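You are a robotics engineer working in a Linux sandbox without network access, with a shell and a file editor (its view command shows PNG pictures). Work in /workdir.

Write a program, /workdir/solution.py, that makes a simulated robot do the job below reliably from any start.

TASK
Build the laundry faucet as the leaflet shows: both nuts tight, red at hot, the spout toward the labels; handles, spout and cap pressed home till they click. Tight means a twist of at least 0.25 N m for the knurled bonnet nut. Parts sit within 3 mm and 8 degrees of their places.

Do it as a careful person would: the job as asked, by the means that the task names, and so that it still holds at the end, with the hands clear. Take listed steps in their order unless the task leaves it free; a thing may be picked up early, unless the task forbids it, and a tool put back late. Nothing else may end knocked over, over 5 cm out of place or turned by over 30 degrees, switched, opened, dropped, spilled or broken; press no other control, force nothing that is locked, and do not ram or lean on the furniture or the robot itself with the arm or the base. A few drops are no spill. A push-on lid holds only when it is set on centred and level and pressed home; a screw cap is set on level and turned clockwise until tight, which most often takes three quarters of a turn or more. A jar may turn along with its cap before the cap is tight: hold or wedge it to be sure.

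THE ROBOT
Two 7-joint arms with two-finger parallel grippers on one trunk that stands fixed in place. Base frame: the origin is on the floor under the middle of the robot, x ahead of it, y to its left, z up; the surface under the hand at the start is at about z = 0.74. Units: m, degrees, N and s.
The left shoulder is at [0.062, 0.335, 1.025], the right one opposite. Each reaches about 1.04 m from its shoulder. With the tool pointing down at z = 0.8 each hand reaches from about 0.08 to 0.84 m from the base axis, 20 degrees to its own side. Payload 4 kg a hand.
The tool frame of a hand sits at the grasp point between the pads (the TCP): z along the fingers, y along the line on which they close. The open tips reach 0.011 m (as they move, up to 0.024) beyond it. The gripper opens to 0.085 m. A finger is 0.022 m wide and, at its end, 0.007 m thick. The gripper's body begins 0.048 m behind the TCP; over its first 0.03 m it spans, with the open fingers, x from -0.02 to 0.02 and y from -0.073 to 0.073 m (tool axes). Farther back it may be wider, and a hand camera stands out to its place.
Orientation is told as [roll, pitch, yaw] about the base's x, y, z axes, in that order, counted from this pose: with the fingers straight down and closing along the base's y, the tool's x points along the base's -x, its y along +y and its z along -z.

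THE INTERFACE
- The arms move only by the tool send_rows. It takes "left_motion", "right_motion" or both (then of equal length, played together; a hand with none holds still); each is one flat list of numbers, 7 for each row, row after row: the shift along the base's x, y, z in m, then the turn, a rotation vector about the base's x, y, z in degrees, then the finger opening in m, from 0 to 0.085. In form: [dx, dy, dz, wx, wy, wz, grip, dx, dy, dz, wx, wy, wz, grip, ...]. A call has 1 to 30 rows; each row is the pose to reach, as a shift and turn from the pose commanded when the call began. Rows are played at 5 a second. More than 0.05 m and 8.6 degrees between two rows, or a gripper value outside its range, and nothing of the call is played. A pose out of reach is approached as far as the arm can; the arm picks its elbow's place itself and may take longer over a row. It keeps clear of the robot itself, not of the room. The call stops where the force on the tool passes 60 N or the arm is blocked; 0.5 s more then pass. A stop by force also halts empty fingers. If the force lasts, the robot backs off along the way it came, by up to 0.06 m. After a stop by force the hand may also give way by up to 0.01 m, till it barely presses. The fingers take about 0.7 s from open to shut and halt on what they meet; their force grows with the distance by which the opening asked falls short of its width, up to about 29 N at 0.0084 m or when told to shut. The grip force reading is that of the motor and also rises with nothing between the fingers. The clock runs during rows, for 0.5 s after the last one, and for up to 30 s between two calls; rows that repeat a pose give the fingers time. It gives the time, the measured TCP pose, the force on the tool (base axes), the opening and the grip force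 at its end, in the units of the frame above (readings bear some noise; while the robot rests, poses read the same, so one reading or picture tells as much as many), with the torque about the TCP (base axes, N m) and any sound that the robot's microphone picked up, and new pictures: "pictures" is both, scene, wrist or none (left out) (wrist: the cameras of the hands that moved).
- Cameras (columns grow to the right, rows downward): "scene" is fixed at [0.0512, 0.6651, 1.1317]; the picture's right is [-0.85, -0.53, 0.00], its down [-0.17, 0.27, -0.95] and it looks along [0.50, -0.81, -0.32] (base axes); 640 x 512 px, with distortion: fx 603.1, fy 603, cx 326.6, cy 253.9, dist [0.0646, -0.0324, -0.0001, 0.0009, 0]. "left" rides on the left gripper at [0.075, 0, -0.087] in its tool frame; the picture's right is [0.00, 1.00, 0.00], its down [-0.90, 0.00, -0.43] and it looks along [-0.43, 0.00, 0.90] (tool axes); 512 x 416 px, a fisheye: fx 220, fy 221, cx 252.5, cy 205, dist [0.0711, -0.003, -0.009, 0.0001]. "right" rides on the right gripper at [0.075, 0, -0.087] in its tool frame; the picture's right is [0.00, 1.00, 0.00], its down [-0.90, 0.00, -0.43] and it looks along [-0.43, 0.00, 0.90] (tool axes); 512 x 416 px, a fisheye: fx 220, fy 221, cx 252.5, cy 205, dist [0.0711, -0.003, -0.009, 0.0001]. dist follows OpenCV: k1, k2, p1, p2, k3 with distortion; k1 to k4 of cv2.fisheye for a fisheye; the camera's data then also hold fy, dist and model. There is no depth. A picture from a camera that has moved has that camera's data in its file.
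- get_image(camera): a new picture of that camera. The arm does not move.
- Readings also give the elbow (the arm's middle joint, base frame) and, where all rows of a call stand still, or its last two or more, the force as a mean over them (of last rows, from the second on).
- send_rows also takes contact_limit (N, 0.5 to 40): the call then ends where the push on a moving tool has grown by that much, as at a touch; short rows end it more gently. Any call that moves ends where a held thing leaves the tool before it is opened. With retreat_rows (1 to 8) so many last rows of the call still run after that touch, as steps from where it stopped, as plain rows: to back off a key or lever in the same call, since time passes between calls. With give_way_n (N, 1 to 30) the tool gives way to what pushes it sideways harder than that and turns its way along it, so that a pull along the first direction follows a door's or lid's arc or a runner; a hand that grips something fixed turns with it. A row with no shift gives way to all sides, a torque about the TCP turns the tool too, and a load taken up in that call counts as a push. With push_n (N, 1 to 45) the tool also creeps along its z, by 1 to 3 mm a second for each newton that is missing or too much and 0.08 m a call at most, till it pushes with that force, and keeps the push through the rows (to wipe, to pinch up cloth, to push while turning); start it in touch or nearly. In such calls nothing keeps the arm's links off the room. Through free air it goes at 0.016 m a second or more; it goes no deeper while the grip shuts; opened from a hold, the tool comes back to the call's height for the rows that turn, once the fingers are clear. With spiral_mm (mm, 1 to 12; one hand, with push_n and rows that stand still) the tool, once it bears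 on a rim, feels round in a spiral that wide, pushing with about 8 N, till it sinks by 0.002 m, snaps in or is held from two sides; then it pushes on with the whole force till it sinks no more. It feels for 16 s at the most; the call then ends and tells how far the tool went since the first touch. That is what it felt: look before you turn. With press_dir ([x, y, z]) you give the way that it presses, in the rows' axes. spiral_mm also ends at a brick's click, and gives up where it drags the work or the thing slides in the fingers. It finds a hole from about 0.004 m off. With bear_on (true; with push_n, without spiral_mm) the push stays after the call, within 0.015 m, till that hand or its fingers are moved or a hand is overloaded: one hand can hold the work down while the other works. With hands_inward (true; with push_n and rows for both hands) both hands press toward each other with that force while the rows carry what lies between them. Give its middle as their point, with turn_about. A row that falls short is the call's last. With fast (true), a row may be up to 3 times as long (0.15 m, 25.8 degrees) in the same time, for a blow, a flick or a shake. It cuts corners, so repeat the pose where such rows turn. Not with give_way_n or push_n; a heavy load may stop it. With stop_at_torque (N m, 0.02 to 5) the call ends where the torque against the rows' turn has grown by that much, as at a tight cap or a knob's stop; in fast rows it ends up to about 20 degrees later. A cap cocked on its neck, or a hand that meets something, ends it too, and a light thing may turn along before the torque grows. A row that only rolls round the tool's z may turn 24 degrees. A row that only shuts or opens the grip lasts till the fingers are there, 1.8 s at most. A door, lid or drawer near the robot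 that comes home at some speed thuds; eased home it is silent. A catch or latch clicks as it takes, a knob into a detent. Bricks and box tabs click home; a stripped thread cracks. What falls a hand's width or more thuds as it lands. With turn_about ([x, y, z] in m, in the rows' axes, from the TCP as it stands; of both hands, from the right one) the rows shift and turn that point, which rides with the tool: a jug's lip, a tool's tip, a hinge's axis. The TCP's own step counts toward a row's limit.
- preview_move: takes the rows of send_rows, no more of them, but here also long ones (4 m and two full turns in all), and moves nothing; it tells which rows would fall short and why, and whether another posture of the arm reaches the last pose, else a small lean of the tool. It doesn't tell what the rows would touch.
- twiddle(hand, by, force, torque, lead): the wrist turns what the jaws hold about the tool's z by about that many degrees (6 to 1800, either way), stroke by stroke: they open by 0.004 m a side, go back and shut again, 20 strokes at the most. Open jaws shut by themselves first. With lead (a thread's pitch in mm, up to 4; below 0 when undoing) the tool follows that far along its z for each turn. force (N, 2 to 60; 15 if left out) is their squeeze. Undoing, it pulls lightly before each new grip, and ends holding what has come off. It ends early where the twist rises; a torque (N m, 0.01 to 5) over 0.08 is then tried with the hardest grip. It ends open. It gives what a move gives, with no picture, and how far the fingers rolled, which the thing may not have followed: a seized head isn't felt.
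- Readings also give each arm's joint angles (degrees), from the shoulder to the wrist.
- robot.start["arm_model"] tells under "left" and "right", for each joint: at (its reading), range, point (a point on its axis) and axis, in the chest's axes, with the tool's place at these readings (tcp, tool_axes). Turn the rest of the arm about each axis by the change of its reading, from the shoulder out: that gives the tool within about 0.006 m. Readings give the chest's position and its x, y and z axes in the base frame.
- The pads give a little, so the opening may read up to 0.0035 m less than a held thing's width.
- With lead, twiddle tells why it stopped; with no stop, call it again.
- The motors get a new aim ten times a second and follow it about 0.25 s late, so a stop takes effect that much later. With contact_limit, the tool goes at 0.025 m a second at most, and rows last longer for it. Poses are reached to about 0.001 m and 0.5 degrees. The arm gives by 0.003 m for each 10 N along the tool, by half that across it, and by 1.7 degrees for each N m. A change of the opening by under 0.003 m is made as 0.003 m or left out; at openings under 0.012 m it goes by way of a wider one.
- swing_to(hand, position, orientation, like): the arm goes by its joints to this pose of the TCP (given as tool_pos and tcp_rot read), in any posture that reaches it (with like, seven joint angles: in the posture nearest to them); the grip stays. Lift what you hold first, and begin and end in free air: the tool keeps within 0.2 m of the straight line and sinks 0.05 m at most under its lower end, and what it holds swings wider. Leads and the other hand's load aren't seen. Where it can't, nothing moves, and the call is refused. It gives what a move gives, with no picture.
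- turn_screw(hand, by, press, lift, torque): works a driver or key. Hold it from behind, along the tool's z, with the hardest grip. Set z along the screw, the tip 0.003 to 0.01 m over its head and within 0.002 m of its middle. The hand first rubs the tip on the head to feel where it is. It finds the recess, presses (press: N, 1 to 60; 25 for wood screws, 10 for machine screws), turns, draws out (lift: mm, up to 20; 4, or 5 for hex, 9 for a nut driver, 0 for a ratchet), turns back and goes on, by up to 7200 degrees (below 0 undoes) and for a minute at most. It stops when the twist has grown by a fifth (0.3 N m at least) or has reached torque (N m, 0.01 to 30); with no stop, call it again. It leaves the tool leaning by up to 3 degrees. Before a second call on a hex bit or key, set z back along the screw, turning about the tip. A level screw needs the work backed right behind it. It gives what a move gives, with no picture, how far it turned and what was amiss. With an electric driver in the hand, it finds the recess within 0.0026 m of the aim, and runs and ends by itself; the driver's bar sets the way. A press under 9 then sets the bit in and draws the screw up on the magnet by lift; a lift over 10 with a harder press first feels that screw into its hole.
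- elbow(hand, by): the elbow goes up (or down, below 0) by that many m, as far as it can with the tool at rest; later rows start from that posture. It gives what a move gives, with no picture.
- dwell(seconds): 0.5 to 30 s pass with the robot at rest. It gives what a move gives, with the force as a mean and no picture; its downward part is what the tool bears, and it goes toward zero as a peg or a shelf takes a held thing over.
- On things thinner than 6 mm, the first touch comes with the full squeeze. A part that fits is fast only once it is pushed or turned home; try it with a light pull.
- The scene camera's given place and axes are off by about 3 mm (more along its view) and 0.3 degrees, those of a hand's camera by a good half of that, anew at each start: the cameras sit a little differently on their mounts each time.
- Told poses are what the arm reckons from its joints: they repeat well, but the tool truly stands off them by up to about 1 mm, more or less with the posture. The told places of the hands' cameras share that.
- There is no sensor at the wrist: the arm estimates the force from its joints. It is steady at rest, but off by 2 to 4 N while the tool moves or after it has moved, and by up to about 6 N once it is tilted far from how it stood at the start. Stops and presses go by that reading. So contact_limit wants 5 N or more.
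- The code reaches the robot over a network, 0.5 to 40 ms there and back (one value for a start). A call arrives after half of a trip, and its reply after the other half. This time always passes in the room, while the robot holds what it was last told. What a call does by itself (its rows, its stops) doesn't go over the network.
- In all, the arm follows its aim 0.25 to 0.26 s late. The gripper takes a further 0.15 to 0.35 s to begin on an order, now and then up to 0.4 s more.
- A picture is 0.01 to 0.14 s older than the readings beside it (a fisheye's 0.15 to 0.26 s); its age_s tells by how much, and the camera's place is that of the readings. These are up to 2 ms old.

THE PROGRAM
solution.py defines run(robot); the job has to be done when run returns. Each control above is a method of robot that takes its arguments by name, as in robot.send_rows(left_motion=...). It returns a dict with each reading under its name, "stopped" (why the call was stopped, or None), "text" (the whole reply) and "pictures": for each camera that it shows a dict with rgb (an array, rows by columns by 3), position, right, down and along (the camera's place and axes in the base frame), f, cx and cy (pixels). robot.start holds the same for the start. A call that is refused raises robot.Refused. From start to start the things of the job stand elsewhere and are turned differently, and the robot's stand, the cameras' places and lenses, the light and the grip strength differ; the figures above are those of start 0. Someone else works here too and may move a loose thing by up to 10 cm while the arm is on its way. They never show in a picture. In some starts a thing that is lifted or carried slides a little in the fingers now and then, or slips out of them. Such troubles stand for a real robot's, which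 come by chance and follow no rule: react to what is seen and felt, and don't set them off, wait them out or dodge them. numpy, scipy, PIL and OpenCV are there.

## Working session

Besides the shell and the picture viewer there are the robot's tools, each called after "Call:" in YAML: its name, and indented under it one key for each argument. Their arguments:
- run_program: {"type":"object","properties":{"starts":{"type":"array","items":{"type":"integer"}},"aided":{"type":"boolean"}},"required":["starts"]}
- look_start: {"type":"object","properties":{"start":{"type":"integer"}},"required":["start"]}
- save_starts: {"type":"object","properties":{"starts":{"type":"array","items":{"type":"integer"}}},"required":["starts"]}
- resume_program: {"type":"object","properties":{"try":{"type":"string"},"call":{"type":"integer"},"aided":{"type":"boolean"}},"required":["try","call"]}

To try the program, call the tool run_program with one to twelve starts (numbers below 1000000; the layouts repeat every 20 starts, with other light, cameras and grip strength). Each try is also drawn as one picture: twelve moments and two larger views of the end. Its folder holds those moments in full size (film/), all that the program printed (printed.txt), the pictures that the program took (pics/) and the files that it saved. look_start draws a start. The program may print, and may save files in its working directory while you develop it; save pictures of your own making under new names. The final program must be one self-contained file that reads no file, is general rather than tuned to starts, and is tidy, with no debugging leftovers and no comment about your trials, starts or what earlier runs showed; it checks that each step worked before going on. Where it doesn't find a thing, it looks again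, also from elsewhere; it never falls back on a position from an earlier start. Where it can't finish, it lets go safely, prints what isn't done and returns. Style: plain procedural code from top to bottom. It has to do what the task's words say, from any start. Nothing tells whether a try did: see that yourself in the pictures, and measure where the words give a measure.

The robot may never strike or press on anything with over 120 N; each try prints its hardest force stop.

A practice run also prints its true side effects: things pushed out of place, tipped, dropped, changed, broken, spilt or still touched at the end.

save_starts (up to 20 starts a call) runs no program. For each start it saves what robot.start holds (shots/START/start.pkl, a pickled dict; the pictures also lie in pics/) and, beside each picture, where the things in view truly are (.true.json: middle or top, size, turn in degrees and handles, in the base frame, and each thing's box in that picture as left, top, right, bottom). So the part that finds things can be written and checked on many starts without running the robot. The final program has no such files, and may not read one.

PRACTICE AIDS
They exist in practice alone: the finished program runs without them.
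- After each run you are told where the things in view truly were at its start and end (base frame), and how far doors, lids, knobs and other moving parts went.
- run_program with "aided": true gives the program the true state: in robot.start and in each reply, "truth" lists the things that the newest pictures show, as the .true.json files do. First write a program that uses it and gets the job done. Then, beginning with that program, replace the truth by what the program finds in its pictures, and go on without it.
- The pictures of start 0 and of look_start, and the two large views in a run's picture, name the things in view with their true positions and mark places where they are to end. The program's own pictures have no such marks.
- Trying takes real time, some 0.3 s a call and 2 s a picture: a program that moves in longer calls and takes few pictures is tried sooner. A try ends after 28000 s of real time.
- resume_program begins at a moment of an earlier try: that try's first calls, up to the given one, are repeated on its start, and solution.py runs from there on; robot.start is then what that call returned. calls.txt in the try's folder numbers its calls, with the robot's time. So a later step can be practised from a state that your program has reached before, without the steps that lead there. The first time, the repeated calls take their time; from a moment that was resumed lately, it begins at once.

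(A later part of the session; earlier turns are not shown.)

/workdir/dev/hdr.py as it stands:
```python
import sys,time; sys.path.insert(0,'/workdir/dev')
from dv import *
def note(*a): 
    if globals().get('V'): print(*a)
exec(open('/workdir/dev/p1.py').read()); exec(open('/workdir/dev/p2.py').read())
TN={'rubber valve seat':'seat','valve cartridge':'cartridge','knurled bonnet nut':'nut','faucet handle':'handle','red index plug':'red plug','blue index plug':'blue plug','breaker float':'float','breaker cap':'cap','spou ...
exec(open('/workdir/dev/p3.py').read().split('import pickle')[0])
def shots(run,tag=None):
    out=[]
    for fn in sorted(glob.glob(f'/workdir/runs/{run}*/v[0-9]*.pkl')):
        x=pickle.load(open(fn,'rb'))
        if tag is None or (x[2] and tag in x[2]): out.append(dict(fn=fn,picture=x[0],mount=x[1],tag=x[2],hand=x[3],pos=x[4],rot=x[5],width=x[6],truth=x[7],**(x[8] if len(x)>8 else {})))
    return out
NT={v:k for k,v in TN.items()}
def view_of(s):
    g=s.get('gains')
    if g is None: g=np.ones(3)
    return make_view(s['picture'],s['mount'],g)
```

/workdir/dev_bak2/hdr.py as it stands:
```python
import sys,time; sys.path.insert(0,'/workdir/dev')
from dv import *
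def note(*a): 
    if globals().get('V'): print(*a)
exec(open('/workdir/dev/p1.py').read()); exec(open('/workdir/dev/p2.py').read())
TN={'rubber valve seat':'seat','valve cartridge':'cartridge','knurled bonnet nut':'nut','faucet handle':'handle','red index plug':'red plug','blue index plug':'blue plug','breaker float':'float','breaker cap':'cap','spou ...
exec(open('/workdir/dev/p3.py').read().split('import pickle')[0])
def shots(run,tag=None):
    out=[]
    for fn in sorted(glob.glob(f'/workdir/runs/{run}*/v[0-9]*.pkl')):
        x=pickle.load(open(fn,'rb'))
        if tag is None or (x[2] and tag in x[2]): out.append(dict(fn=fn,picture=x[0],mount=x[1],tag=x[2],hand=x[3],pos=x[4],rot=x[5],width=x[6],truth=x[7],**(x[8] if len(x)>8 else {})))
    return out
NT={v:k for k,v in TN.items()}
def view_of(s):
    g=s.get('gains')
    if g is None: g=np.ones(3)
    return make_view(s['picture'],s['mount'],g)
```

```bash
cd /workdir && cat solution.py | sed -n 1,520p
```

```text
"""Builds the laundry faucet in the leaflet's order, guided by the hand cameras."""
import cv2
import numpy as np
from scipy.ndimage import gaussian_filter1d
from scipy.optimize import least_squares
from scipy.spatial.transform import Rotation

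# ---------------------------------------------------------------- dimensions (m)

TABLE = 0.740
TRAY = 0.744
DECK = 0.7752
PLATE = 0.792
VALVE_TOP = 0.812
CENTRE_TOP = 0.808
BOSS_WIDTH = 0.0258
VALVE_SPACING = 0.0508
RISER_END = 0.016
RISER_RADIUS = 0.0124
LABEL_OFFSET = 0.044
LABEL_HALF = (0.0201, 0.0111)

# Per part: its hand and height; the level and radii of the rims that show from above; how far over its foot
# the finger tips grip it, and its width there; the height of its foot at the mouth of its place, where the hand
# can lower it no more, and when home; the radius and height of the rim that marks its place; the force (N)
# with which it is pressed while held.
FIELDS = ("hand", "height", "level", "radii", "tips", "width", "mouth", "rest", "home", "mark", "force")
PARTS = {name: dict(zip(FIELDS, row)) for name, row in {
    "seat": ("left", .009, .0085, (.00985,), .0035, .0180, .8115, .8085, .792, (.01445, .812), 0),
    "cartridge": ("left", .040, .015, (.00987,), .027, .008, .812, .801, .801, (.01445, .812), 0),
    "nut": ("left", .017, .016, (.01855, .007), .004, .0381, .820, .810, .804, (.01445, .812), 0),
    "collar": ("right", .0175, .017, (.01735, .0137), .007, .0348, .808, .792, .792, (.0128, .808), 0),
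    "handle": ("left", .029, .029, (.0187, .0072), .010, .0381, .841, .828, .827, (.0189, .820), 24),
    "red plug": ("right", .016, .015, (.0093,), .0095, .0189, .856, .849, .849, (.0069, .856), 12),
    "blue plug": ("right", .016, .015, (.0093,), .0095, .0189, .856, .849, .849, (.0069, .856), 12),
    "spout": ("right", .084, .084, (.00715, .012), .0695, .024, .808, .7937, .792, (.0128, .808), 28),
    "float": ("right", .023, .022, (.0069,), .015, .0139, .876, .862, .862, (.0071, .876), 0),
    "cap": ("right", .032, .026, (.015,), .010, .0308, .876, .8635, .862, (.0075, .876), 18),
}.items()}
CLICKING = ("handle", "spout", "cap")
PUSH_FITS = ("seat", "cartridge", "red plug", "blue plug")

PLACES = {"hot": -VALVE_SPACING, "middle": 0.0, "cold": VALVE_SPACING}
STEPS = [("seat", "hot"), ("seat", "cold"), ("cartridge", "hot"), ("cartridge", "cold"),
         ("nut", "hot"), ("nut", "cold"), ("collar", "middle"), ("handle", "hot"), ("handle", "cold"),
         ("red plug", "hot"), ("blue plug", "cold"), ("spout", "middle"), ("float", "middle"), ("cap", "middle")]

WOOD = np.array([1.125, 1.0, 0.83])
UP = np.array([0.0, 0.0, 1.0])
DOWN_POSE = np.diag([-1.0, 1.0, -1.0])
CAMERA_IN_TOOL = np.array([0.075, 0.0, -0.087])
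SIDE = {"left": 1, "right": -1}
SHOULDER = np.array([0.06, 0.33])
EASY_REACH = 0.675

world = {}


def turn(vector):
    """Rotation matrix of a rotation vector given in degrees."""
    return Rotation.from_rotvec(np.asarray(vector, float), degrees=True).as_matrix()


def heading(angle):
    return np.array([np.cos(np.radians(angle)), np.sin(np.radians(angle)), 0.0])


def bearing(vector):
    return float(np.degrees(np.arctan2(vector[1], vector[0])))


def wrap(angle, period=360.0):
    return (angle + period / 2) % period - period / 2


def at(point, z):
    return np.array([point[0], point[1], z], float)


def gap(a, b):
    return float(np.hypot(a[0] - b[0], a[1] - b[1]))


# ---------------------------------------------------------------- cameras

def make_view(picture, mount, gains):
    """A white-balanced picture with its camera's pose, corrected by the measured error of the mount."""
    axes = np.column_stack([picture["right"], picture["down"], picture["along"]])
    return {"picture": picture, "rgb": np.asarray(picture["rgb"], np.float32) * np.float32(gains),
            "origin": np.asarray(picture["position"]) + axes @ mount[:3],
            "axes": axes @ turn(mount[3:])}


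def project(view, points):
    picture = view["picture"]
    local = (np.asarray(points) - view["origin"]) @ view["axes"]
    radius = np.hypot(local[..., 0], local[..., 1]) + 1e-12
    angle = np.arctan2(radius, local[..., 2])
    k, square = picture["dist"], angle * angle
    scale = angle * (1 + square * (k[0] + square * (k[1] + square * (k[2] + square * k[3])))) / radius
    return (picture["cx"] + picture["f"] * scale * local[..., 0],
            picture["cy"] + picture["fy"] * scale * local[..., 1])


def colours(view, points):
    """The picture's colours at a two-dimensional array of points in the room."""
    u, v = project(view, points)
    return np.clip(cv2.remap(view["rgb"], u.astype(np.float32), v.astype(np.float32), cv2.INTER_CUBIC), 0, 255)


def plane_grid(centre, half, step):
    """A square grid of level points: rows run along x, columns along y."""
    offsets = np.arange(-round(half / step), round(half / step) + 1) * step
    return centre + offsets[:, None, None] * np.array([1.0, 0, 0]) + offsets[None, :, None] * np.array([0, 1.0, 0])


def white_balance(view):
    """Gains for red, green and blue that give the table's wood its plain colour."""
    pixels = colours(view, plane_grid(at(view["origin"], TABLE), 0.2, 0.004)).reshape(-1, 3)
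    r, g, b = pixels.T
    wood = pixels[(r > 1.1 * b) & (r < 2.2 * b) & (g > b) & (g > 50)]
    if len(wood) < 500:
        return np.ones(3)
    colour = np.median(wood, axis=0)
    return np.clip(WOOD * colour[1] / colour, 0.85, 1.18)


def opponents(rgb):
    """Brightness and two colour differences."""
    r, g, b = rgb[..., 0], rgb[..., 1], rgb[..., 2]
    return np.stack([(r + g + b) / 6, r - g, (r + g) / 2 - b], axis=-1)


def find_edges(view, points, normals, span, channels=opponents):
    """How far along its normal the strongest edge lies from each point, and its strength."""
    step = 1e-4
    offsets = np.arange(-span - 6 * step, span + 6.5 * step, step)
    line = channels(colours(view, points[:, None] + offsets[None, :, None] * normals[:, None]))
    slope = gaussian_filter1d(line, 2.0, axis=1, order=1, mode="nearest")[:, 6:-6]
    slope = np.linalg.norm(slope, axis=2) if slope.ndim == 3 else -slope
    best = slope.argmax(axis=1)
    peak = np.clip(best, 1, slope.shape[1] - 2)
    before, top, after = (slope[np.arange(len(points)), peak + i] for i in (-1, 0, 1))
    fine = np.clip(0.5 * (before - after) / np.minimum(before - 2 * top + after, -1e-9), -1, 1)
    return offsets[peak + 6] + fine * step, np.where(best == peak, top, 0.0)


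def robust_solve(matrix, values, weights, scale):
    """Linear least squares that leaves outliers aside."""
    now = weights
    for width in (4, 2, 1, 1, 1, 1):
        normal = matrix.T @ (matrix * now[:, None]) + 1e-3 * np.eye(matrix.shape[1])
        solution = np.linalg.solve(normal, matrix.T @ (values * now))
        misses = matrix @ solution - values
        now = weights / (1 + (misses / (width * scale)) ** 2)
    return solution, misses


def ring_scores(rgb, step, radii):
    """For each pixel, how well the edges around it follow circles of these radii."""
    smooth = cv2.GaussianBlur(opponents(rgb), (0, 0), max(0.0004 / step, 0.6))
    level = cv2.GaussianBlur(rgb.mean(axis=2), (0, 0), 0.002 / step) + 25
    along_x = cv2.Sobel(smooth, cv2.CV_32F, 0, 1) / (8e3 * step)
    along_y = cv2.Sobel(smooth, cv2.CV_32F, 1, 0) / (8e3 * step)
    xx, yy, xy = (along_x ** 2).sum(2), (along_y ** 2).sum(2), (along_x * along_y).sum(2)
    power = xx + yy + (0.045 * level) ** 2
    reach = int(max(radii) / step + 0.001 / step + 2)
    x, y = np.mgrid[-reach:reach + 1, -reach:reach + 1] * step
    rings = [np.exp(-0.5 * ((np.hypot(x, y) - r) / max(0.0003, 0.5 * step)) ** 2) for r in radii]
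    band = sum(ring / ring.sum() for ring in rings) / len(rings)
    twice = 2 * np.arctan2(y, x)
    return (cv2.filter2D((xx - yy) / power, -1, (band * np.cos(twice)).astype(np.float32))
            + cv2.filter2D(2 * xy / power, -1, (band * np.sin(twice)).astype(np.float32)))


def fit_ring(view, centre, radius, search, others=(), channels=opponents):
    """Fits a level circle near the centre: its centre, its radius and the share of its rim that is seen."""
    step = 0.0004
    grid = plane_grid(centre, search + radius + 0.003, step)
    scores = ring_scores(colours(view, grid), step, (radius,) + tuple(others))
    scores[np.linalg.norm(grid - centre, axis=2) > search] = -1
    centre = grid.reshape(-1, 3)[scores.argmax()].copy()
    normals = np.array([heading(a) for a in range(0, 360, 4)])
    matrix = np.column_stack([normals[:, :2], np.ones(len(normals))])
    for span in (0.0015, 0.0009):
        offsets, strength = find_edges(view, centre + radius * normals, normals, span, channels)
        weights = np.clip(strength / (np.percentile(strength, 60) + 1e-6), 0, 1)
        change, misses = robust_solve(matrix, offsets, weights, 0.00015)
        centre[:2] += change[:2]
        radius += change[2]
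    return centre, radius, float(np.mean((np.abs(misses) < 0.0004) & (strength > 0.4)))


# ---------------------------------------------------------------- the faucet body

def body_point(body, along, across, z):
    """A point of the body: along runs from hot to cold, across away from the labels."""
    return at(body[:2], z) + along * heading(body[2]) + across * heading(body[2] + 90)


def label_outline(side):
    """Points and outward normals of a label's rim, in the body's axes."""
    points, normals = [], []
    for axis in (0, 1):
        for sign in (-1, 1):
            for share in np.linspace(-0.85, 0.85, 24 if axis else 14):
                normal, tangent = np.eye(3)[axis] * sign, np.eye(3)[1 - axis]
                points.append(normal * LABEL_HALF[axis] + tangent * share * LABEL_HALF[1 - axis])
                normals.append(normal)
    return np.array(points) + [side * VALVE_SPACING, -LABEL_OFFSET, DECK], np.array(normals)


def label_edges(view, body, span):
    """The rims of both labels as the view shows them: expected points, normals, offsets, weights."""
    spin, found = turn(UP * body[2]), []
    for side, mix in ((-1, [1.0, -0.25, -0.25]), (1, [-0.25, -0.25, 1.0])):
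        points, normals = label_outline(side)
        points, normals = points @ spin.T + at(body, 0), normals @ spin.T
        offsets, strength = find_edges(view, points, normals, span, lambda rgb: rgb @ np.float32(mix))
        rim = points + offsets[:, None] * normals
        inside, outside = colours(view, np.array([rim - 0.0012 * normals, rim + 0.0015 * normals]))
        main, other = (0, 2) if side < 0 else (2, 0)
        real = (inside[:, main] > 1.3 * inside[:, other] + 5) & (outside[:, main] < 0.85 * inside[:, main])
        found.append((points, normals, offsets, (real & (strength > 0.6)).astype(float)))
    return [np.concatenate(column) for column in zip(*found)]


def fit_body(view, body, spans=(0.004, 0.002, 0.001)):
    """Refines the body's (x, y, yaw) on its labels; also gives the share of their rims that fits."""
    body = np.array(body, float)
    for span in spans:
        points, normals, offsets, weights = label_edges(view, body, span)
        levers = np.cross(points - at(body, DECK), normals)[:, 2]
        outward = (points - at(view["origin"], DECK)) / (view["origin"][2] - DECK)
        matrix = np.column_stack([normals[:, :2], levers / 0.05, (outward * normals).sum(1)])
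        matrix = np.vstack([matrix, [0, 0, 0, 0.3]])
        change, misses = robust_solve(matrix, np.append(offsets, 0), np.append(weights, 1), span / 6)
        body += [change[0], change[1], np.degrees(change[2] / 0.05)]
    return body, float(np.mean((np.abs(misses[:-1]) < 0.0005) * weights))


def find_body(view):
    """Looks for the red and the blue label at their spacing; gives (x, y, yaw) or None."""
    step = 0.0015
    grid = plane_grid(at(view["origin"], DECK), 0.42, step)
    rgb = cv2.GaussianBlur(colours(view, grid), (0, 0), 0.7)
    r, g, b = rgb[..., 0], rgb[..., 1], rgb[..., 2]
    blobs = []
    for mask in ((r > 1.45 * g + 5) & (g < 1.3 * b + 8), (b > 1.15 * g + 5) & (b > 1.4 * r)):
        mask = cv2.morphologyEx(mask.astype(np.uint8), cv2.MORPH_CLOSE, np.ones((7, 7), np.uint8))
        count, labels, stats, _ = cv2.connectedComponentsWithStats(mask)
        areas = stats[:, cv2.CC_STAT_AREA] * step ** 2
        blobs.append([grid[labels == i].mean(axis=0) for i in range(1, count) if 3e-4 < areas[i] < 2e-3])
    best, best_share = None, 0.4
    for hot in blobs[0]:
        for cold in blobs[1]:
            if abs(gap(hot, cold) - 2 * VALVE_SPACING) < 0.016:
                yaw = bearing(cold - hot)
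                centre = (hot + cold) / 2 + LABEL_OFFSET * heading(yaw + 90)
                body, share = fit_body(view, [centre[0], centre[1], yaw], (0.008, 0.004, 0.002, 0.0015))
                if share > best_share:
                    best, best_share = body, share
    return best


def fit_mount(pictures, gains, body):
    """Finds the error of a camera's mount from pictures of the labels taken at several wrist angles."""
    values = np.concatenate([np.zeros(6), body, [0.0, 0.0]])
    prior = np.array([0.002] * 3 + [0.2] * 3)
    for span in (0.005, 0.002, 0.001):
        rays = []
        for picture in pictures:
            view = make_view(picture, values[:6], gains)
            points, normals, offsets, weights = label_edges(view, values[6:9], span)
            keep, back = weights > 0, turn(-UP * values[8])
            seen = (points + offsets[:, None] * normals - view["origin"]) @ view["axes"]
            rays.append((seen[keep], (points[keep] - at(values[6:8], 0)) @ back.T, normals[keep] @ back.T))

        def misses(x):
            found = [x[:6] / prior * 0.0003, [x[9] * 0.3]]
            for picture, (seen, points, normals) in zip(pictures, rays):
                axes = np.column_stack([picture["right"], picture["down"], picture["along"]])
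                origin = picture["position"] + axes @ x[:3]
                ray = seen @ (axes @ turn(x[3:6])).T
                hit = origin + ray * ((DECK + x[9] - origin[2]) / ray[:, 2:]) - at(x[6:8], 0)
                found.append((((hit @ turn(UP * x[8]) - points) * normals).sum(axis=1) - x[10]) * 0.3)
            return np.concatenate(found) * 1e3

        fit = least_squares(misses, values, loss="soft_l1", f_scale=0.15,
                            x_scale=np.concatenate([prior, [0.002, 0.002, 1, 0.002, 0.002]]))
        values = fit.x
    counts = [len(seen) for seen, _, _ in rays]
    spread = np.median(np.abs(fit.fun[7:])) / 300 if sum(counts) else 1.0
    return values[:6], values[6:9], min(counts) > 50 and spread < 0.0004


# ---------------------------------------------------------------- the loose parts

def body_heights(points):
    """The height of the faucet, as far as it is built, under these points; zero beside it."""
    body = world["body"]
    along, across = ((points - at(body, 0)) @ heading(body[2] + angle) for angle in (0, 90))
    heights = np.where((np.abs(along) < 0.1) & (np.abs(across) < 0.06), DECK, 0.0)
    heights[np.hypot(np.maximum(np.abs(along) - VALVE_SPACING, 0), across) < 0.028] = PLATE
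    for place, top in world["tops"].items():
        heights[np.hypot(along - PLACES[place], across) < 0.02] = top
    if ("spout", "middle") in world["done"]:
        heights[(np.abs(along) < 0.013) & (across < -0.02) & (across > -0.142)] = 0.863
    return heights


def band_colour(view, centre, inner, outer):
    """The median colour between two circles."""
    spokes = np.array([heading(angle) for angle in range(0, 360, 10)])
    points = centre + np.linspace(inner, outer, 4)[:, None, None] * spokes
    return np.median(colours(view, points).reshape(-1, 3), axis=0) + 1.0


def tint(colour):
    red, blue = colour[0] / colour[1], colour[2] / colour[1]
    if blue > 1.25 and red < 0.95:
        return "blue"
    if red > 1.35 and blue > 0.7:
        return "red"
    if blue < 0.65 and red > 1.0:
        return "yellow"
    if blue < 0.9 and red > 1.05:
        return "wood"
    return "teal" if red < 0.86 else "grey"


def colours_fit(view, name, centre):
    """Whether the colours in and around this rim are those of the named part."""
    radius = max(PARTS[name]["radii"])
    core = band_colour(view, centre, 0.0005, min(0.33 * radius, 0.0045))
    rim = band_colour(view, centre, 0.78 * radius, 0.92 * radius)
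    around = band_colour(view, centre, radius + 0.006, radius + 0.016)
    depth = core.mean() / rim.mean()
    if name == "seat":
        return rim.mean() < 0.7 * around.mean() and core.mean() < 0.8 * around.mean()
    if name == "cartridge":
        return tint(core) in ("yellow", "red") and tint(rim) in ("grey", "wood")
    if name == "float":
        return tint(core) == tint(rim) == "yellow"
    if name.endswith("plug"):
        return tint(core) == name.split()[0]
    low, high = {"nut": (0, 0.5), "handle": (0.35, 0.8), "collar": (0, 1.5), "spout": (0, 9), "cap": (0.5, 9)}[name]
    return tint(rim) == "grey" and low < depth < high


def tube_direction(view, hub, angles):
    """The direction, among these, in which the spout's tube leaves the top of its hub, and how clearly."""
    reach, beside = np.arange(0.024, 0.112, 0.002), np.arange(-0.010, 0.0101, 0.0005)
    energies, clarities = [], []
    for angle in angles:
        axis = hub + reach[:, None] * (heading(angle) + 0.19 * UP) - 0.043 * UP
        strip = colours(view, axis[:, None] + beside[None, :, None] * heading(angle + 90)).mean(axis=2)
        slopes = np.diff(np.log(strip + 20), axis=1)
        energies.append(np.mean(slopes.mean(axis=0) ** 2))
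        clarities.append(energies[-1] / (np.mean(slopes ** 2) + 0.002))
    best = int(np.argmax(energies))
    return float(angles[best]), float(clarities[best])


def spot_parts(view, hand):
    """Everything in the view that may be one of this hand's parts, standing upright."""
    step, found = 0.001, []
    flat = plane_grid(at(view["origin"], 0), 0.85 * (view["origin"][2] - TRAY), step)
    floor = np.maximum(body_heights(flat), TRAY)
    for name, part in PARTS.items():
        if part["hand"] != hand or all(done in world["done"] for done in STEPS if done[0] == name):
            continue
        grid = flat + (floor[..., None] + part["level"]) * UP
        scores = ring_scores(colours(view, grid), step, part["radii"])
        scores[floor > PLATE] = 0
        peaks = (scores > 0.42) & (scores == cv2.dilate(scores, np.ones((25, 25), np.uint8)))
        for centre, score in zip(grid[peaks], scores[peaks]):
            radius, foot = max(part["radii"]), centre - part["level"] * UP
            ground = "body" if foot[2] > TRAY + 0.01 else tint(band_colour(view, foot, radius + 0.008, radius + 0.022))
            if ground not in ("teal", "wood", "body") or not colours_fit(view, name, centre):
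                continue
            if ground == "wood":
                foot += (centre - view["origin"]) * (TRAY - TABLE) / (view["origin"][2] - centre[2])
            tube, clarity = tube_direction(view, centre, np.arange(0, 360, 2)) if name == "spout" else (0.0, 1.0)
            if clarity > 0.15:
                found.append({"name": name, "foot": foot, "tube": tube, "score": score + 0.2 * (ground == "teal")})
    return found


def measure_part(view, name, foot, search):
    """The exact middle of the foot of this part, standing near here, or None."""
    part = PARTS[name]
    centre, radius, share = fit_ring(view, foot + part["level"] * UP, part["radii"][0], search, part["radii"][1:])
    if share > 0.55 and abs(radius - part["radii"][0]) < 0.00055 and colours_fit(view, name, centre):
        return centre - part["level"] * UP
    return None


def room_heights(points, but=None):
    """The height of what stands under these points, leaving out the part at the given place."""
    heights = np.maximum(body_heights(points), TABLE)
    for item in world["loose"]:
        if but is None or gap(item["foot"], but) > 0.02:
            part, offsets = PARTS[item["name"]], (points - item["foot"])[..., :2]
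            if item["name"] == "spout":
                along = heading(item["tube"])[:2]
                offsets = offsets - np.clip(offsets @ along, 0, 0.135)[..., None] * along
            under = np.linalg.norm(offsets, axis=-1) < max(part["radii"]) + 0.004
            heights[under] = np.maximum(heights[under], item["foot"][2] + part["height"])
    return heights


# ---------------------------------------------------------------- moving the arms

def tool_axes(yaw):
    """The axes of the tool, pointing straight down, at this yaw."""
    return turn(UP * yaw) @ DOWN_POSE


def tip_length(opening):
    """How far the finger tips reach beyond the TCP at this opening."""
    return float(np.interp(opening, [0, 0.02, 0.04, 0.06, 0.085], [0.024, 0.0241, 0.0226, 0.0190, 0.0108]))


def reading(hand, name):
    return np.array(world["reply"][hand + "_" + name], float)


def measured_axes(hand):
    return Rotation.from_euler("xyz", reading(hand, "tcp_rot"), degrees=True).as_matrix() @ DOWN_POSE


def take_reply(hand, reply, exact):
    """Notes a reply and keeps the estimate of the commanded pose in step with the readings."""
    world["reply"], arm = reply, world[hand]
    position, axes = reading(hand, "tool_pos"), measured_axes(hand)
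    heard = reply["text"].partition("heard:")[2].split("\n")[0]
    world["clicked"] = world["clicked"] or "snap" in heard or "click" in heard
    if "on the row's line" in reply["text"]:
        arm["position"] = at(arm["position"], position[2])
    elif not exact or arm["free"] and np.linalg.norm(position - arm["position"]) > 0.003:
        arm["samples"] = 0
        arm["yaw"] += wrap(bearing(axes[:, 1]) - 90 - arm["yaw"])
        arm["position"], arm["axes"] = position, axes
    elif arm["free"]:
        arm["samples"] = min(arm["samples"] + 1, 8)
        error = Rotation.from_matrix(axes @ arm["axes"].T).as_rotvec(degrees=True)
        arm["position"] = arm["position"] + (position - arm["position"]) / arm["samples"]
        arm["axes"] = turn(error / arm["samples"]) @ arm["axes"]
    return reply


def move(hand, position, yaw=None, grip=None, step=0.045, rest=0, free=True, **options):
    """Moves the TCP in a straight line; a yaw or an opening that is left out stays as it is."""
    arm = world[hand]
    start, start_yaw = arm["position"], arm["yaw"]
    swing = 0.0 if yaw is None else yaw - start_yaw
    arm["grip"], arm["free"] = arm["grip"] if grip is None else float(np.clip(grip, 0, 0.085)), free
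    count = max(1, int(np.ceil(max(np.linalg.norm(position - start) / step, abs(swing) / 7.8))))
    for shares in np.array_split(np.arange(1, count + 1) / count, int(np.ceil(count / 22))):
        rows = []
        for share in shares:
            point, angle = start + share * (position - start), start_yaw + share * swing
            spin = Rotation.from_matrix(tool_axes(angle) @ arm["axes"].T).as_rotvec(degrees=True)
            rows += [*(point - arm["position"]), *spin, arm["grip"]]
        rows += rows[-7:] * (rest if shares[-1] == 1 else 0)
        reply = world["robot"].send_rows(**{hand + "_motion": [float(v) for v in rows]}, pictures="none", **options)
        arm.update(position=point, yaw=angle, axes=tool_axes(angle))
        take_reply(hand, reply, not reply["stopped"] and "push_n" not in options)
        if reply["stopped"]:
            break
    return reply


def set_grip(hand, opening):
    move(hand, world[hand]["position"], grip=opening, free=False)


def rise(hand, z):
    """Goes straight up to this height; says whether it got there."""
    position = world[hand]["position"]
    return position[2] > z - 0.002 or not move(hand, at(position, z), step=0.03)["stopped"]


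def cruise_height(hand):
    """A TCP height at which the fingers and their load pass over the faucet and all parts."""
    return max(0.83, *world["tops"].values()) + 0.022 + world[hand]["drop"]


def travel(hand, target, yaw, grip=None, rest=0):
    """Goes up, across and down to the target; says whether it got there."""
    cruise = cruise_height(hand)
    if not rise(hand, cruise):
        return False
    if target[2] < cruise - 0.001 and move(hand, at(target, cruise), yaw, grip)["stopped"]:
        return False
    return not move(hand, target, yaw, grip, step=0.045 if target[2] > cruise - 0.001 else 0.025, rest=rest)["stopped"]


def settle(hand, position):
    """Corrects the small sideways error with which the arm has reached a pose in free air."""
    error = at(position - reading(hand, "tool_pos"), 0)
    if np.linalg.norm(error) > 0.0005:
        move(hand, world[hand]["position"] + error, free=False)


def lower(hand, z, force=6.0, step=0.002):
    """Goes straight down to this height, or till the push has grown by the force; says whether it has."""
    return bool(move(hand, at(world[hand]["position"], z), step=step, free=False, contact_limit=force)["stopped"])


def unload(hand):
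    """Takes the load off a hand that is pushing down."""
    z = reading(hand, "tool_pos")[2]
    if z > world[hand]["position"][2] + 0.0005:
        move(hand, at(world[hand]["position"], z), free=False)


def press(hand, force):
    """Presses down on what the hand touches, then takes the load off."""
```

```bash
cd /workdir && cat solution.py | sed -n 520,1040p
```

```text
    """Presses down on what the hand touches, then takes the load off."""
    unload(hand)
    lower(hand, world[hand]["position"][2] - 0.002 - 0.00075 * force, force)
    unload(hand)


def let_go(hand, opening):
    """Opens the fingers, makes sure that they have opened, and rises clear."""
    for _ in range(3):
        set_grip(hand, opening)
        if reading(hand, "width") > opening - 0.003:
            break
    world[hand].update(drop=tip_length(0), held=None)
    for _ in range(2):
        rise(hand, cruise_height(hand))


def look(hand):
    arm, picture = world[hand], world["robot"].get_image(camera=hand)["pictures"][hand]
    if arm["gains"] is None:
        arm["gains"] = white_balance(make_view(picture, arm["mount"], np.ones(3)))
    return make_view(picture, arm["mount"], arm["gains"])


def camera_over(point, z, yaw):
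    """Where the TCP, at this height, has to be for the camera to stand straight over the point."""
    return at(point, z) + CAMERA_IN_TOOL[0] * heading(yaw)


def handy_yaw(hand, yaw, period=360.0):
    """The yaw, among those a period apart, that leaves the wrist most room."""
    middle = 150.0 * SIDE[hand]
    return middle + wrap(yaw - middle, period)


def overlap(position, yaw, opening, but=None):
    """How far the fingers, the gripper and the camera at this pose would reach into things, summed."""
    half, tip = opening / 2, tip_length(opening)
    fingers = ((half, tip), (half + 0.008, tip), (half + 0.018, -0.005), (half + 0.028, -0.03), (0.073, -0.048))
    outline = [(x, side * y, z) for side in (-1, 1) for x in (-0.011, 0, 0.011) for y, z in fingers]
    outline += [(x, y, -0.055) for x in (0.03, 0.055, 0.08, 0.105) for y in (-0.025, 0, 0.025)]
    points = position + np.array(outline) @ tool_axes(yaw).T
    return float(np.maximum(room_heights(points, but) + 0.002 - points[:, 2], 0).sum())


def go_home(hand):
    """Swings the arm to its waiting place, in a posture that leaves the wrist room to turn."""
    side = SIDE[hand]
    rise(hand, cruise_height(hand) + 0.06)
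    reply = world["robot"].swing_to(hand=hand, position=[0.40, 0.34 * side, 1.03], orientation=[0, 0, 90 * side],
                                    like=[0, 15, 0, 100, 0, 65, 90])
    world[hand]["yaw"] = 90.0 * side
    take_reply(hand, reply, False)


# ---------------------------------------------------------------- finding things

def look_down(hand, point, z, yaw, grip=None):
    """Takes a picture with the camera straight over the point; None if the hand was stopped on its way."""
    return look(hand) if travel(hand, camera_over(point, z, yaw), yaw, grip, rest=2) else None


def locate_body(hand):
    """Looks for the faucet's body from one place over the table after another."""
    side = SIDE[hand]
    known = [] if world["body"] is None else [world["body"]]
    for x, y, *_ in known + [(0.5, 0.0), (0.5, -0.12 * side), (0.38, 0.05), (0.62, -0.05), (0.5, 0.2 * side)]:
        view = look_down(hand, (x, y - 0.04 * side), 1.0, 90.0 * side)
        body = view and find_body(view)
        if body is not None:
            world["body"] = body
            return True
    return False


def calibrate(hand):
    """Measures how the hand's camera sits on its mount, by looking at the labels from four sides."""
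    for attempt in range(3):
        if (attempt or world["body"] is None) and not locate_body(hand):
            continue
        pictures, point = [], body_point(world["body"], 0, -0.02, 0)
        for yaw, z in ((90, 0.93), (30, 0.85), (120, 0.85), (210, 0.85)):
            yaw *= SIDE[hand]
            move(hand, camera_over(point, z, yaw), yaw, 0.085, rest=2)
            pictures.append(look(hand)["picture"])
        body = find_body(make_view(pictures[0], np.zeros(6), world[hand]["gains"]))
        if body is not None:
            mount, body, good = fit_mount(pictures, world[hand]["gains"], body)
            if good:
                world[hand]["mount"], world["body"] = mount, body
                return True
    return False


def note_parts(hand, view):
    """Brings the list of loose parts up to date with what the view shows."""
    found = spot_parts(view, hand)
    world["loose"] = found + [old for old in world["loose"] if gap(old["foot"], view["origin"]) > 0.05 and
                              all(gap(old["foot"], new["foot"]) > 0.02 for new in found)]


def look_close(name, foot, yaw):
    """Looks at a supposed part from straight above; gives its exact place, or None if it isn't there."""
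    hand, z = PARTS[name]["hand"], 0.86
    while overlap(camera_over(foot, z - 0.008, yaw), yaw, open_width(name)) > 0:
        z += 0.01
    view = look_down(hand, foot, z, yaw, open_width(name))
    if view is None:
        return None
    note_parts(hand, view)
    foot = measure_part(view, name, foot, 0.009)
    if foot is None:
        return None
    item = {"name": name, "foot": foot, "tube": 0.0}
    if name == "spout":
        hub = foot + PARTS[name]["level"] * UP
        rough, clarity = tube_direction(view, hub, np.arange(0, 360, 2))
        item["tube"] = tube_direction(view, hub, rough + np.arange(-3, 3, 0.25))[0]
        if clarity < 0.15:
            return None
    return item


def find_part(name, near):
    """Finds a part of this kind: where one was seen last, or else from one place over the table after another."""
    hand = PARTS[name]["hand"]
    side, body = SIDE[hand], at(world["body"], 0)
    spots = [np.clip(body + [x, y * side, 0], [0.3, -0.42, 0], [0.72, 0.42, 0]) for x, y in
             ((0, 0.3), (0, 0.08), (0.1, 0.4), (-0.1, 0.36), (-0.14, 0.15), (0.12, 0.2), (-0.1, -0.05), (0, -0.14))]
    for yaw in (90.0 * side, 170.0 * side):
        tried = []
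        for spot in [near] + spots:
            if spot is not None:
                view = look_down(hand, spot, 0.99, yaw)
                if view is not None:
                    note_parts(hand, view)
            for _ in range(4):
                left = [item for item in world["loose"] if item["name"] == name
                        and all(gap(item["foot"], foot) > 0.012 for foot in tried)]
                if not left:
                    break
                best = max(left, key=lambda item: item["score"] - (0 if near is None else 3 * gap(item["foot"], near)))
                tried.append(best["foot"])
                item = look_close(name, best["foot"], yaw)
                if item is not None:
                    return item
    return None


# ---------------------------------------------------------------- picking up

def open_width(name):
    return 2 * max(PARTS[name]["radii"]) + 0.02


def grasp_yaw(item, position, attempt):
    """A yaw at which the fingers have room; they take the spout's hub in line with its tube."""
    name = item["name"]
    hand = PARTS[name]["hand"]
    middle = 165.0 * SIDE[hand]
    if name == "spout":
        swing = world["body"][2] - 90 - item["tube"]
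        return min((middle + wrap(item["tube"] + angle - middle) for angle in (90, -90)),
                   key=lambda yaw: max(abs(yaw - middle), abs(wrap(yaw + swing - middle))))
    liked = (90, 90, 180, 135, 225)[attempt % 5]
    return SIDE[hand] * min(range(45, 271, 15), key=lambda yaw: abs(yaw - liked) * 2e-5 +
                            overlap(position, yaw * SIDE[hand], open_width(name), item["foot"]))


def held_foot(hand):
    """Where the foot of the held part is, if it hasn't slid in the fingers."""
    return reading(hand, "tool_pos") + world[hand]["axes"] @ world[hand]["held"]["offset"]


def still_held(hand):
    """Whether the opening of the fingers is that of the part that they took."""
    return abs(reading(hand, "width") - PARTS[world[hand]["held"]["name"]]["width"]) < 0.003


def pick_up(item, attempt, sure):
    """Grips the part and lifts it; says whether it is in the hand."""
    name, foot = item["name"], item["foot"]
    part, opening = PARTS[name], open_width(name)
    hand, drop = part["hand"], part["tips"] + tip_length(part["width"])
    grasp = foot + drop * UP
    yaw = grasp_yaw(item, grasp, attempt)
    if not travel(hand, foot + (part["height"] + 0.008 + tip_length(opening)) * UP, yaw, opening, rest=1):
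        return False
    if not sure:
        centre, _, share = fit_ring(look(hand), foot + part["level"] * UP, part["radii"][0], 0.005, part["radii"][1:])
        if share < 0.3 or gap(centre, foot) > 0.003:
            return False
    settle(hand, grasp)
    if lower(hand, grasp[2], force=8, step=0.004):
        return False
    set_grip(hand, 0.0)
    offset = tool_axes(yaw).T @ (foot - reading(hand, "tool_pos")) * [1, 0, 1]
    world[hand].update(drop=drop, held={"name": name, "item": item, "gripped": offset, "offset": offset,
                                        "tube": item["tube"] - yaw})
    if not still_held(hand):
        let_go(hand, opening)
        return False
    if not (rise(hand, cruise_height(hand)) and still_held(hand)):
        put_back(hand)
        return False
    world["loose"] = [other for other in world["loose"] if gap(other["foot"], foot) > 0.02]
    return True


def put_back(hand):
    """Sets the held part down where it was taken from; says whether it stayed in the hand that long."""
    held = world[hand]["held"]
    yaw = held["item"]["tube"] - held["tube"]
    goal = held["item"]["foot"] - tool_axes(yaw) @ held["offset"]
    there = still_held(hand) and travel(hand, goal + 0.035 * UP, yaw, rest=2) and still_held(hand)
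    if there:
        settle(hand, goal)
        lower(hand, goal[2] - 0.006)
        unload(hand)
    world["near"] = reading(hand, "tool_pos")
    let_go(hand, open_width(held["name"]))
    return there


# ---------------------------------------------------------------- fitting

def working_yaw(hand):
    """A yaw with the fingers across the body, and a held spout pointing toward the labels."""
    held = world[hand]["held"]
    if held and held["name"] == "spout":
        return 165.0 * SIDE[hand] + wrap(world["body"][2] - 90 - held["tube"] - 165.0 * SIDE[hand])
    return handy_yaw(hand, world["body"][2], 180)


def look_at_place(hand, place, higher=0.0):
    """Looks down on one of the body's places, and finds the body anew if it has been moved."""
    for least in (0.45, 0.25, 0.25):
        before = world["body"]
        view = look_down(hand, body_point(before, PLACES[place], 0, 0), cruise_height(hand) + higher, working_yaw(hand))
        if view is None:
            break
        found = find_body(view)
        body, share = fit_body(view, before if found is None else found)
        if found is None and (share < least or gap(body, before) > 0.004):
            locate_body(hand)
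            continue
        world["body"] = body
        if gap(body, before) < 0.008:
            return view
    return None


def grip_at(hand, place, z, width):
    """Shuts the fingers, with their tips at this height, on what stands at a place; says whether it has this width."""
    if look_at_place(hand, place) is None:
        return False
    over = body_point(world["body"], PLACES[place], 0, z + 0.027 + tip_length(width))
    if not travel(hand, over, working_yaw(hand), width + 0.02, rest=1):
        return False
    settle(hand, over)
    if lower(hand, z + tip_length(width), force=8, step=0.004):
        return False
    set_grip(hand, 0.0)
    return abs(reading(hand, "width") - width) < 0.003


def grip_in_place(name, place):
    part = PARTS[name]
    return grip_at(part["hand"], place, part["rest"] + part["tips"], part["width"])


def draw_body_near(hand):
    """Slides the body a little, by its middle boss, toward an arm that would have to stretch for a valve."""
    way = max((SHOULDER * [1, side] - body_point(world["body"], along, 0, 0)[:2]
               for side in SIDE.values() for along in PLACES.values()), key=np.linalg.norm)
    goal = world["body"][:2] + way / np.linalg.norm(way) * np.clip(np.linalg.norm(way) - EASY_REACH, 0, 0.046)
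    for _ in range(2):
        if gap(world["body"], goal) < 0.006:
            return
        if grip_at(hand, "middle", PLATE + 0.004, BOSS_WIDTH):
            for _ in range(2):
                short = at(goal - reading(hand, "tool_pos")[:2], 0)
                move(hand, world[hand]["position"] + short, step=0.004, rest=2, free=False)
            move(hand, reading(hand, "tool_pos"), rest=2, free=False)
        let_go(hand, BOSS_WIDTH + 0.02)
        locate_body(hand)


def spout_error(view, foot):
    """By how many degrees the spout, with its foot here, points past the labels."""
    wanted = world["body"][2] - 90
    return tube_direction(view, foot + PARTS["spout"]["level"] * UP, wanted + np.arange(-18, 18.1, 0.5))[0] - wanted


def follow_slide(hand, view):
    """Notes where the spout's foot has gone if its top rim shows that it has slid, and so tipped, in the fingers."""
    held, axes = world[hand]["held"], world[hand]["axes"]
    foot, forward = reading(hand, "tool_pos") + axes @ held["gripped"], axes[:, 0]
    top = foot + PARTS["spout"]["level"] * UP
    centre, _, share = fit_ring(view, top + 0.003 * forward, 0.0113, 0.0035, (0.007,))
    slide = 1.35 * ((centre - top) @ forward - 0.001)
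    if share > 0.45 and slide > 0.0025:
        normals = np.array([turn(UP * angle) @ forward for angle in range(-16, 17, 4)])
        riser_end = foot + (RISER_END - slide) * UP + RISER_RADIUS * normals
        shifts, strength = find_edges(view, riser_end, normals, 0.007,
                                      lambda rgb: np.minimum(rgb[..., 2] - rgb[..., :2].min(axis=2), 0))
        tipped = 1.3 * np.median(shifts) if np.median(strength) > 0.35 else 0.0
        sagged = 0.35 * slide * heading(world[hand]["yaw"] + held["tube"])
        held["offset"] = held["gripped"] + [tipped, 0, slide] - axes.T @ sagged


def hover_over(name, place):
    """Brings the held part just over its place; says whether it got there."""
    hand, (radius, z), before = PARTS[name]["hand"], PARTS[name]["mark"], None
    for _ in range(4):
        view = look_at_place(hand, place, 0.015 if name == "spout" else 0.0)
        if view is None or not still_held(hand):
            return False
        if name == "spout":
            follow_slide(hand, view)
        target = body_point(world["body"], PLACES[place], 0, z)
        centre, found, share = fit_ring(view, target, radius, 0.002)
        if share > 0.6 and abs(found - radius) < 0.0006 and gap(centre, target) < 0.002:
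            target = centre
        yaw = working_yaw(hand)
        hover = at(target, world["tops"][place] + 0.02) - tool_axes(yaw) @ world[hand]["held"]["offset"]
        if not travel(hand, hover, yaw, rest=1):
            return False
        view = look(hand)
        share = fit_body(view, world["body"], (0.0015,))[1]
        askew = spout_error(view, held_foot(hand)) if name == "spout" else 0.0
        if abs(askew) > 2:
            world[hand]["held"]["tube"] += askew
        elif share > 0.12 or before is not None and gap(before, target) < 0.002:
            settle(hand, hover)
            return still_held(hand) and gap(reading(hand, "tool_pos"), hover) < 0.002
        before = target
    return False


def insert(name):
    """Lowers the held part into its place, feeling for the hole if it stops early; says whether it is in."""
    part = PARTS[name]
    hand, halfway = part["hand"], (part["rest"] + part["mouth"]) / 2
    lower(hand, part["rest"] - 0.007 + world[hand]["drop"], step=0.0025)
    unload(hand)
    if held_foot(hand)[2] > halfway and still_held(hand) and not world["clicked"]:
        move(hand, world[hand]["position"], rest=3, free=False, push_n=8, spiral_mm=3)
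    down = part["rest"] - 0.005 < held_foot(hand)[2] < halfway
    return still_held(hand) and (down or world["clicked"] and name in CLICKING)


def twirl(hand, way):
    """Turns the nut for a few strokes, down (1) or up (-1); gives how far, and whether it took the torque."""
    reply = world["robot"].twiddle(hand=hand, by=1080 * way, force=15, torque=0.4 if way > 0 else 1.0, lead=1.5 * way)
    world[hand].update(yaw=SIDE[hand] * (165.0 - reply[hand + "_joint angles"][6]), grip=reply[hand + "_width"])
    take_reply(hand, reply, False)
    return float(reply.get("fingers rolled", 0.0)), "rose to the torque" in reply["text"]


def tighten(place):
    """Screws the nut down till it is tight; one that jams in its first turns is undone and started afresh."""
    hand, turned = PARTS["nut"]["hand"], 0.0
    for _ in range(3):
        tight = False
        if grip_in_place("nut", place):
            for _ in range(3):
                rolled, tight = twirl(hand, 1)
                turned += rolled
                if tight:
                    break
        if tight and turned < 700:
            tight, turned = False, max(0.0, turned + twirl(hand, -1)[0])
        let_go(hand, open_width("nut"))
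        if tight:
            return True
    return False


def press_from_above(name, place):
    """Presses a part home with the shut finger tips, till it clicks or is felt to be down."""
    hand, top = PARTS[name]["hand"], world["tops"][place] + tip_length(0)
    for force in (30, 38, 40) if name in CLICKING else (12, 20, 30):
        if look_at_place(hand, place) is None:
            continue
        travel(hand, body_point(world["body"], PLACES[place], 0, top + 0.012), working_yaw(hand), 0.0)
        if lower(hand, top - 0.012):
            press(hand, force)
            down = -0.006 < reading(hand, "tool_pos")[2] - top < 0.0015
            if world["clicked"] or down and (name in PUSH_FITS or force == 40):
                return True
    return False


def points_at_labels(hand):
    """Whether the fitted spout is seen to point toward the labels."""
    for higher in (0.0, 0.03, 0.06):
        view = look_at_place(hand, "middle", higher)
        if view is not None and abs(spout_error(view, at(world["body"], PARTS["spout"]["home"]))) < 8:
            return True
    return False


def seen_in_place(name, place):
    """Whether the part shows at its place from above; a seat darkens its bore."""
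    part = PARTS[name]
    for higher in (0.0, 0.03):
        view = look_at_place(part["hand"], place, higher)
        if view is None:
            continue
        wanted = body_point(world["body"], PLACES[place], 0, part["home"] + part["level"])
        if name == "seat":
            brass = band_colour(view, at(wanted, VALVE_TOP), 0.0118, 0.0132)
            seen = band_colour(view, wanted, 0.001, 0.007).mean() < 0.37 * brass.mean()
        else:
            centre, radius, share = fit_ring(view, wanted, part["radii"][0], 0.002, part["radii"][1:])
            seen = (share > 0.45 and gap(centre, wanted) < 0.0025 and abs(radius - part["radii"][0]) < 0.002
                    and (name in ("nut", "collar", "handle") or colours_fit(view, name, centre)))
        if seen:
            return True
    return False


def fasten(name, place):
    """Makes fast a part that sits at its place; says whether it is."""
    if name == "nut":
        return tighten(place)
    if (name in PUSH_FITS or name in CLICKING and not world["clicked"]) and not press_from_above(name, place):
        return False
    return name != "spout" or points_at_labels(PARTS[name]["hand"])


def sits_in_place(name, place, inserted):
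    """Whether the part is at its place: by sight if it was put there, else by its width between the fingers."""
    if name == "seat":
        return seen_in_place(name, place)
    if inserted and seen_in_place(name, place):
        return True
    felt = grip_in_place(name, place)
    let_go(PARTS[name]["hand"], open_width(name))
    return felt


def fit_part(name, place):
    """Does one step of the leaflet; says whether it is done."""
    part = PARTS[name]
    hand, last, world["near"] = part["hand"], None, None
    for attempt in range(7):
        item = find_part(name, world["near"])
        if item is None:
            return False
        sure = last is not None and gap(last, item["foot"]) < 0.003
        last = world["near"] = item["foot"]
        if not pick_up(item, attempt, sure):
            continue
        world["clicked"] = False
        inserted = hover_over(name, place) and insert(name)
        if inserted:
            world["near"] = held_foot(hand)
            if part["force"] and not (name in CLICKING and world["clicked"]):
                press(hand, part["force"])
            if name == "spout" and not world["clicked"]:
                press(hand, 38)
            let_go(hand, open_width(name))
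        elif put_back(hand) or gap(world["near"], body_point(world["body"], PLACES[place], 0, 0)) > 0.03:
            continue
        below, world["tops"][place] = world["tops"][place], max(world["tops"][place], part["home"] + part["height"])
        if sits_in_place(name, place, inserted):
            return fasten(name, place)
        world["tops"][place] = below
    return False


def build():
    """Works through the leaflet, one hand at a time, and stops at a step that can't be done."""
    for hand in SIDE:
        go_home(hand)
    if not calibrate("right"):
        return
    go_home("right")
    if not calibrate("left"):
        return
    draw_body_near("left")
    busy = "left"
    for name, place in STEPS:
        if PARTS[name]["hand"] != busy:
            go_home(busy)
            busy = PARTS[name]["hand"]
        if not fit_part(name, place):
            return
        world["done"].append((name, place))


def run(robot):
    world.update(robot=robot, reply=robot.start, body=None, loose=[], done=[], clicked=False, near=None,
                 tops={"hot": VALVE_TOP, "middle": CENTRE_TOP, "cold": VALVE_TOP})
    for hand in SIDE:
        axes = measured_axes(hand)
        world[hand] = {"position": reading(hand, "tool_pos"), "axes": axes, "yaw": bearing(axes[:, 1]) - 90,
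                       "grip": 0.085, "samples": 0, "free": True, "mount": np.zeros(6), "gains": None,
                       "drop": tip_length(0), "held": None}
    try:
        build()
    except robot.Refused as refusal:
        print("The robot refused a move:", refusal)
    for hand in SIDE:
        if world[hand]["held"]:
            put_back(hand)
        if reading(hand, "tool_pos")[2] < 1.02:
            go_home(hand)
    missing = [f"{name} ({place})" for name, place in STEPS if (name, place) not in world["done"]]
    print("Not done: " + ", ".join(missing) if missing else "The faucet is built.")
```

```bash
cd /workdir && cat dev/t_x5.py; cat dev/mk.sh; ls runs/018_start242/pics | grep png | tr '\n' ' '; sed -n 300,400p runs/018_start242/calls.txt | tr '\n' ';'; ls runs/018_start242/film
```

```text
exec(open('/workdir/dev/hdr.py').read())
from PIL import Image
run=sys.argv[1]; nums=[int(a) for a in sys.argv[2:]]
S={int(s['fn'][-7:-4]):s for s in shots(run)}
ims=[]
for n in nums:
    s=S[n]; im=np.asarray(s['picture']['rgb']).copy(); cv2.putText(im,f"{n} {s['tag']}",(5,15),0,.5,(255,255,0),1); ims.append(im)
    print(n,s['tag'],np.round(s['pos'],3),[(t['name'][-8:],t['centre'],t['tilt']) for t in s['truth'] or [] if t['tilt']>3 or 'handle' in t['name']])
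while len(ims)%3: ims.append(ims[0]*0)
Image.fromarray(np.vstack([np.hstack(ims[i:i+3]) for i in range(0,len(ims),3)])).save('/workdir/dev/o.png')
#!/bin/bash
# mk.sh dbg|final
cd /workdir
if [ "$1" = final ]; then cat dev/p[1-5].py | grep -v '#dbg$' > solution.py; else cat dev/p[1-5].py > solution.py; fi
python3 dev/lint.py solution.py
000_left.png 000_right.png 000_scene.png 005_right.png 007_right.png 010_right.png 012_right.png 015_right.png 020_left.png 023_left.png 025_left.png 028_left.png 032_left.png 035_left.png 040_left.png 046_left.png 049_left.png 057_left.png 059_left.png 069_left.png 074_left.png 080_left.png 083_left.png 089_left.png 091_left.png 101_left.png 106_left.png 112_left.png 115_left.png 124_left.png 126_left.png 136_left.png 140_left.png 147_left.png 150_left.png 156_left.png 158_left.png 167_left.png 172_left.png 177_left.png 180_left.png 187_left.png 189_left.png 204_left.png 208_left.png 213_left.png 217_left.png 223_left.png 225_left.png 239_right.png 242_right.png 246_right.png 251_right.png 254_right.png 260_right.png 264_left.png 267_left.png 271_left.png 276_left.png 279_left.png 287_left.png 290_left.png 294_left.png 299_left.png 302_left.png 310_left.png 314_right.png 316_right.png 319_right.png 323_right.png 329_right.png 332_right.png 341_right.png 343_right.png 351_right.png 355_right.png 360_right.png 363_right.png 371_right.png 373_right.png 381_right.png 385_right.png 392_right.png 396_right.png 408_right.png 412_right.png 415_right.png 418_right.png 421_right.png 423_right.png 425_right.png 427_right.png 429_right.png 431_right.png 433_right.png 435_right.png 437_right.png 440_right.png 444_right.png 446_right.png 449_right.png 452_right.png 454_right.png 456_right.png 458_right.png 460_right.png 300 633.2 s send_rows;301 633.9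 s send_rows;302 635.2 s send_rows;303 635.2 s get_image;304 636.5 s send_rows;305 636.5 s get_image;306 638.0 s send_rows;307 638.8 s send_rows;308 641.4 s send_rows;309 643.1 s send_rows;310 643.8 s send_rows;311 645.9 s send_rows;312 647.2 s send_rows;313 647.2 s get_image;314 648.4 s send_rows;315 651.7 s send_rows;316 653.4 s send_rows;317 653.4 s get_image;318 654.8 s send_rows;319 655.9 s send_rows;320 657.6 s send_rows;321 661.3 s send_rows;322 661.3 s get_image;323 662.4 s send_rows;324 663.3 s send_rows;325 663.3 s get_image;326 664.0 s send_rows;327 667.4 s send_rows;328 669.2 s send_rows;329 670.3 s send_rows;330 671.0 s send_rows;331 672.4 s send_rows;332 672.4 s get_image;333 673.7 s send_rows;334 673.7 s get_image;335 675.2 s send_rows;336 676.0 s send_rows;337 678.5 s send_rows;338 680.4 s send_rows;339 681.1 s send_rows;340 683.8 s send_rows;341 685.3 s send_rows;342 685.4 s get_image;343 686.6 s send_rows;344 687.5 s send_rows;345 688.8 s send_rows;346 688.9 s get_image;347 689.6 s send_rows;348 691.3 s send_rows;349 692.6 s send_rows;350 694.2 s send_rows;351 697.3 s send_rows;352 700.5 s send_rows;353 700.5 s get_image;354 702.5 s send_rows;355 704.5 s send_rows;356 704.6 s get_image;357 705.3 s send_rows;358 707.7 s send_rows;359 724.8 s send_rows;360 725.9 s send_rows;361 728.9 s send_rows;362 731.6 s send_rows;363 733.5 s send_rows;364 736.4 s send_rows;365 737.5 s send_rows;366 738.5 s send_rows;367 740.0 s send_rows;368 740.0 s get_image;369 742.0 s send_rows;370 743.5 s send_rows;371 743.5 s get_image;372 744.8 s send_rows;373 746.5 s send_rows;374 746.5 s get_image;375 748.1 s send_rows;376 749.6 s send_rows;377 749.7 s get_image;378 750.9 s send_rows;379 753.2 s send_rows;380 753.2 s get_image;381 756.3 s send_rows;382 756.3 s get_image;383 759.0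 s send_rows;384 759.0 s get_image;385 761.4 s send_rows;386 761.4 s get_image;387 764.2 s send_rows;388 764.3 s get_image;389 767.2 s send_rows;390 767.2 s get_image;391 769.4 s send_rows;392 769.4 s get_image;393 773.1 s send_rows;394 773.1 s get_image;395 775.0 s send_rows;396 775.1 s get_image;397 776.9 s send_rows;398 778.4 s send_rows;399 778.4 s get_image;400 779.6 s send_rows;00_0s.png
01_30s.png
02_52s.png
03_73s.png
04_98s.png
05_123s.png
06_147s.png
07_184s.png
08_345s.png
09_539s.png
10_667s.png
11_809s.png
```

```bash
cd /workdir && python3 - <<'E'
from PIL import Image, ImageDraw
import numpy as np
nums=[371,373,381,385,392,396,408,412,415]
ims=[]
for n in nums:
    im=Image.open(f'runs/018_start242/pics/{n:03d}_right.png').convert('RGB'); ImageDraw.Draw(im).text((5,5),str(n),fill=(255,255,0)); ims.append(np.asarray(im))
Image.fromarray(np.vstack([np.hstack(ims[i:i+3]) for i in range(0,9,3)])).save('dev/o.png')
E
cat runs/018_start242/pics/392_right.json
```

```text
{"position": [0.593, 0.0022, 1.0826], "right": [-0.9997, 0.0249, 0.0004], "down": [0.0226, 0.9014, 0.4324], "along": [0.0104, 0.4323, -0.9017], "f": 220.0, "cx": 252.5, "cy": 205.0, "fy": 221.0, "dist": [0.0711, -0.003, -0.009, 0.0001], "model": "fisheye", "age_s": 0.178}
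```

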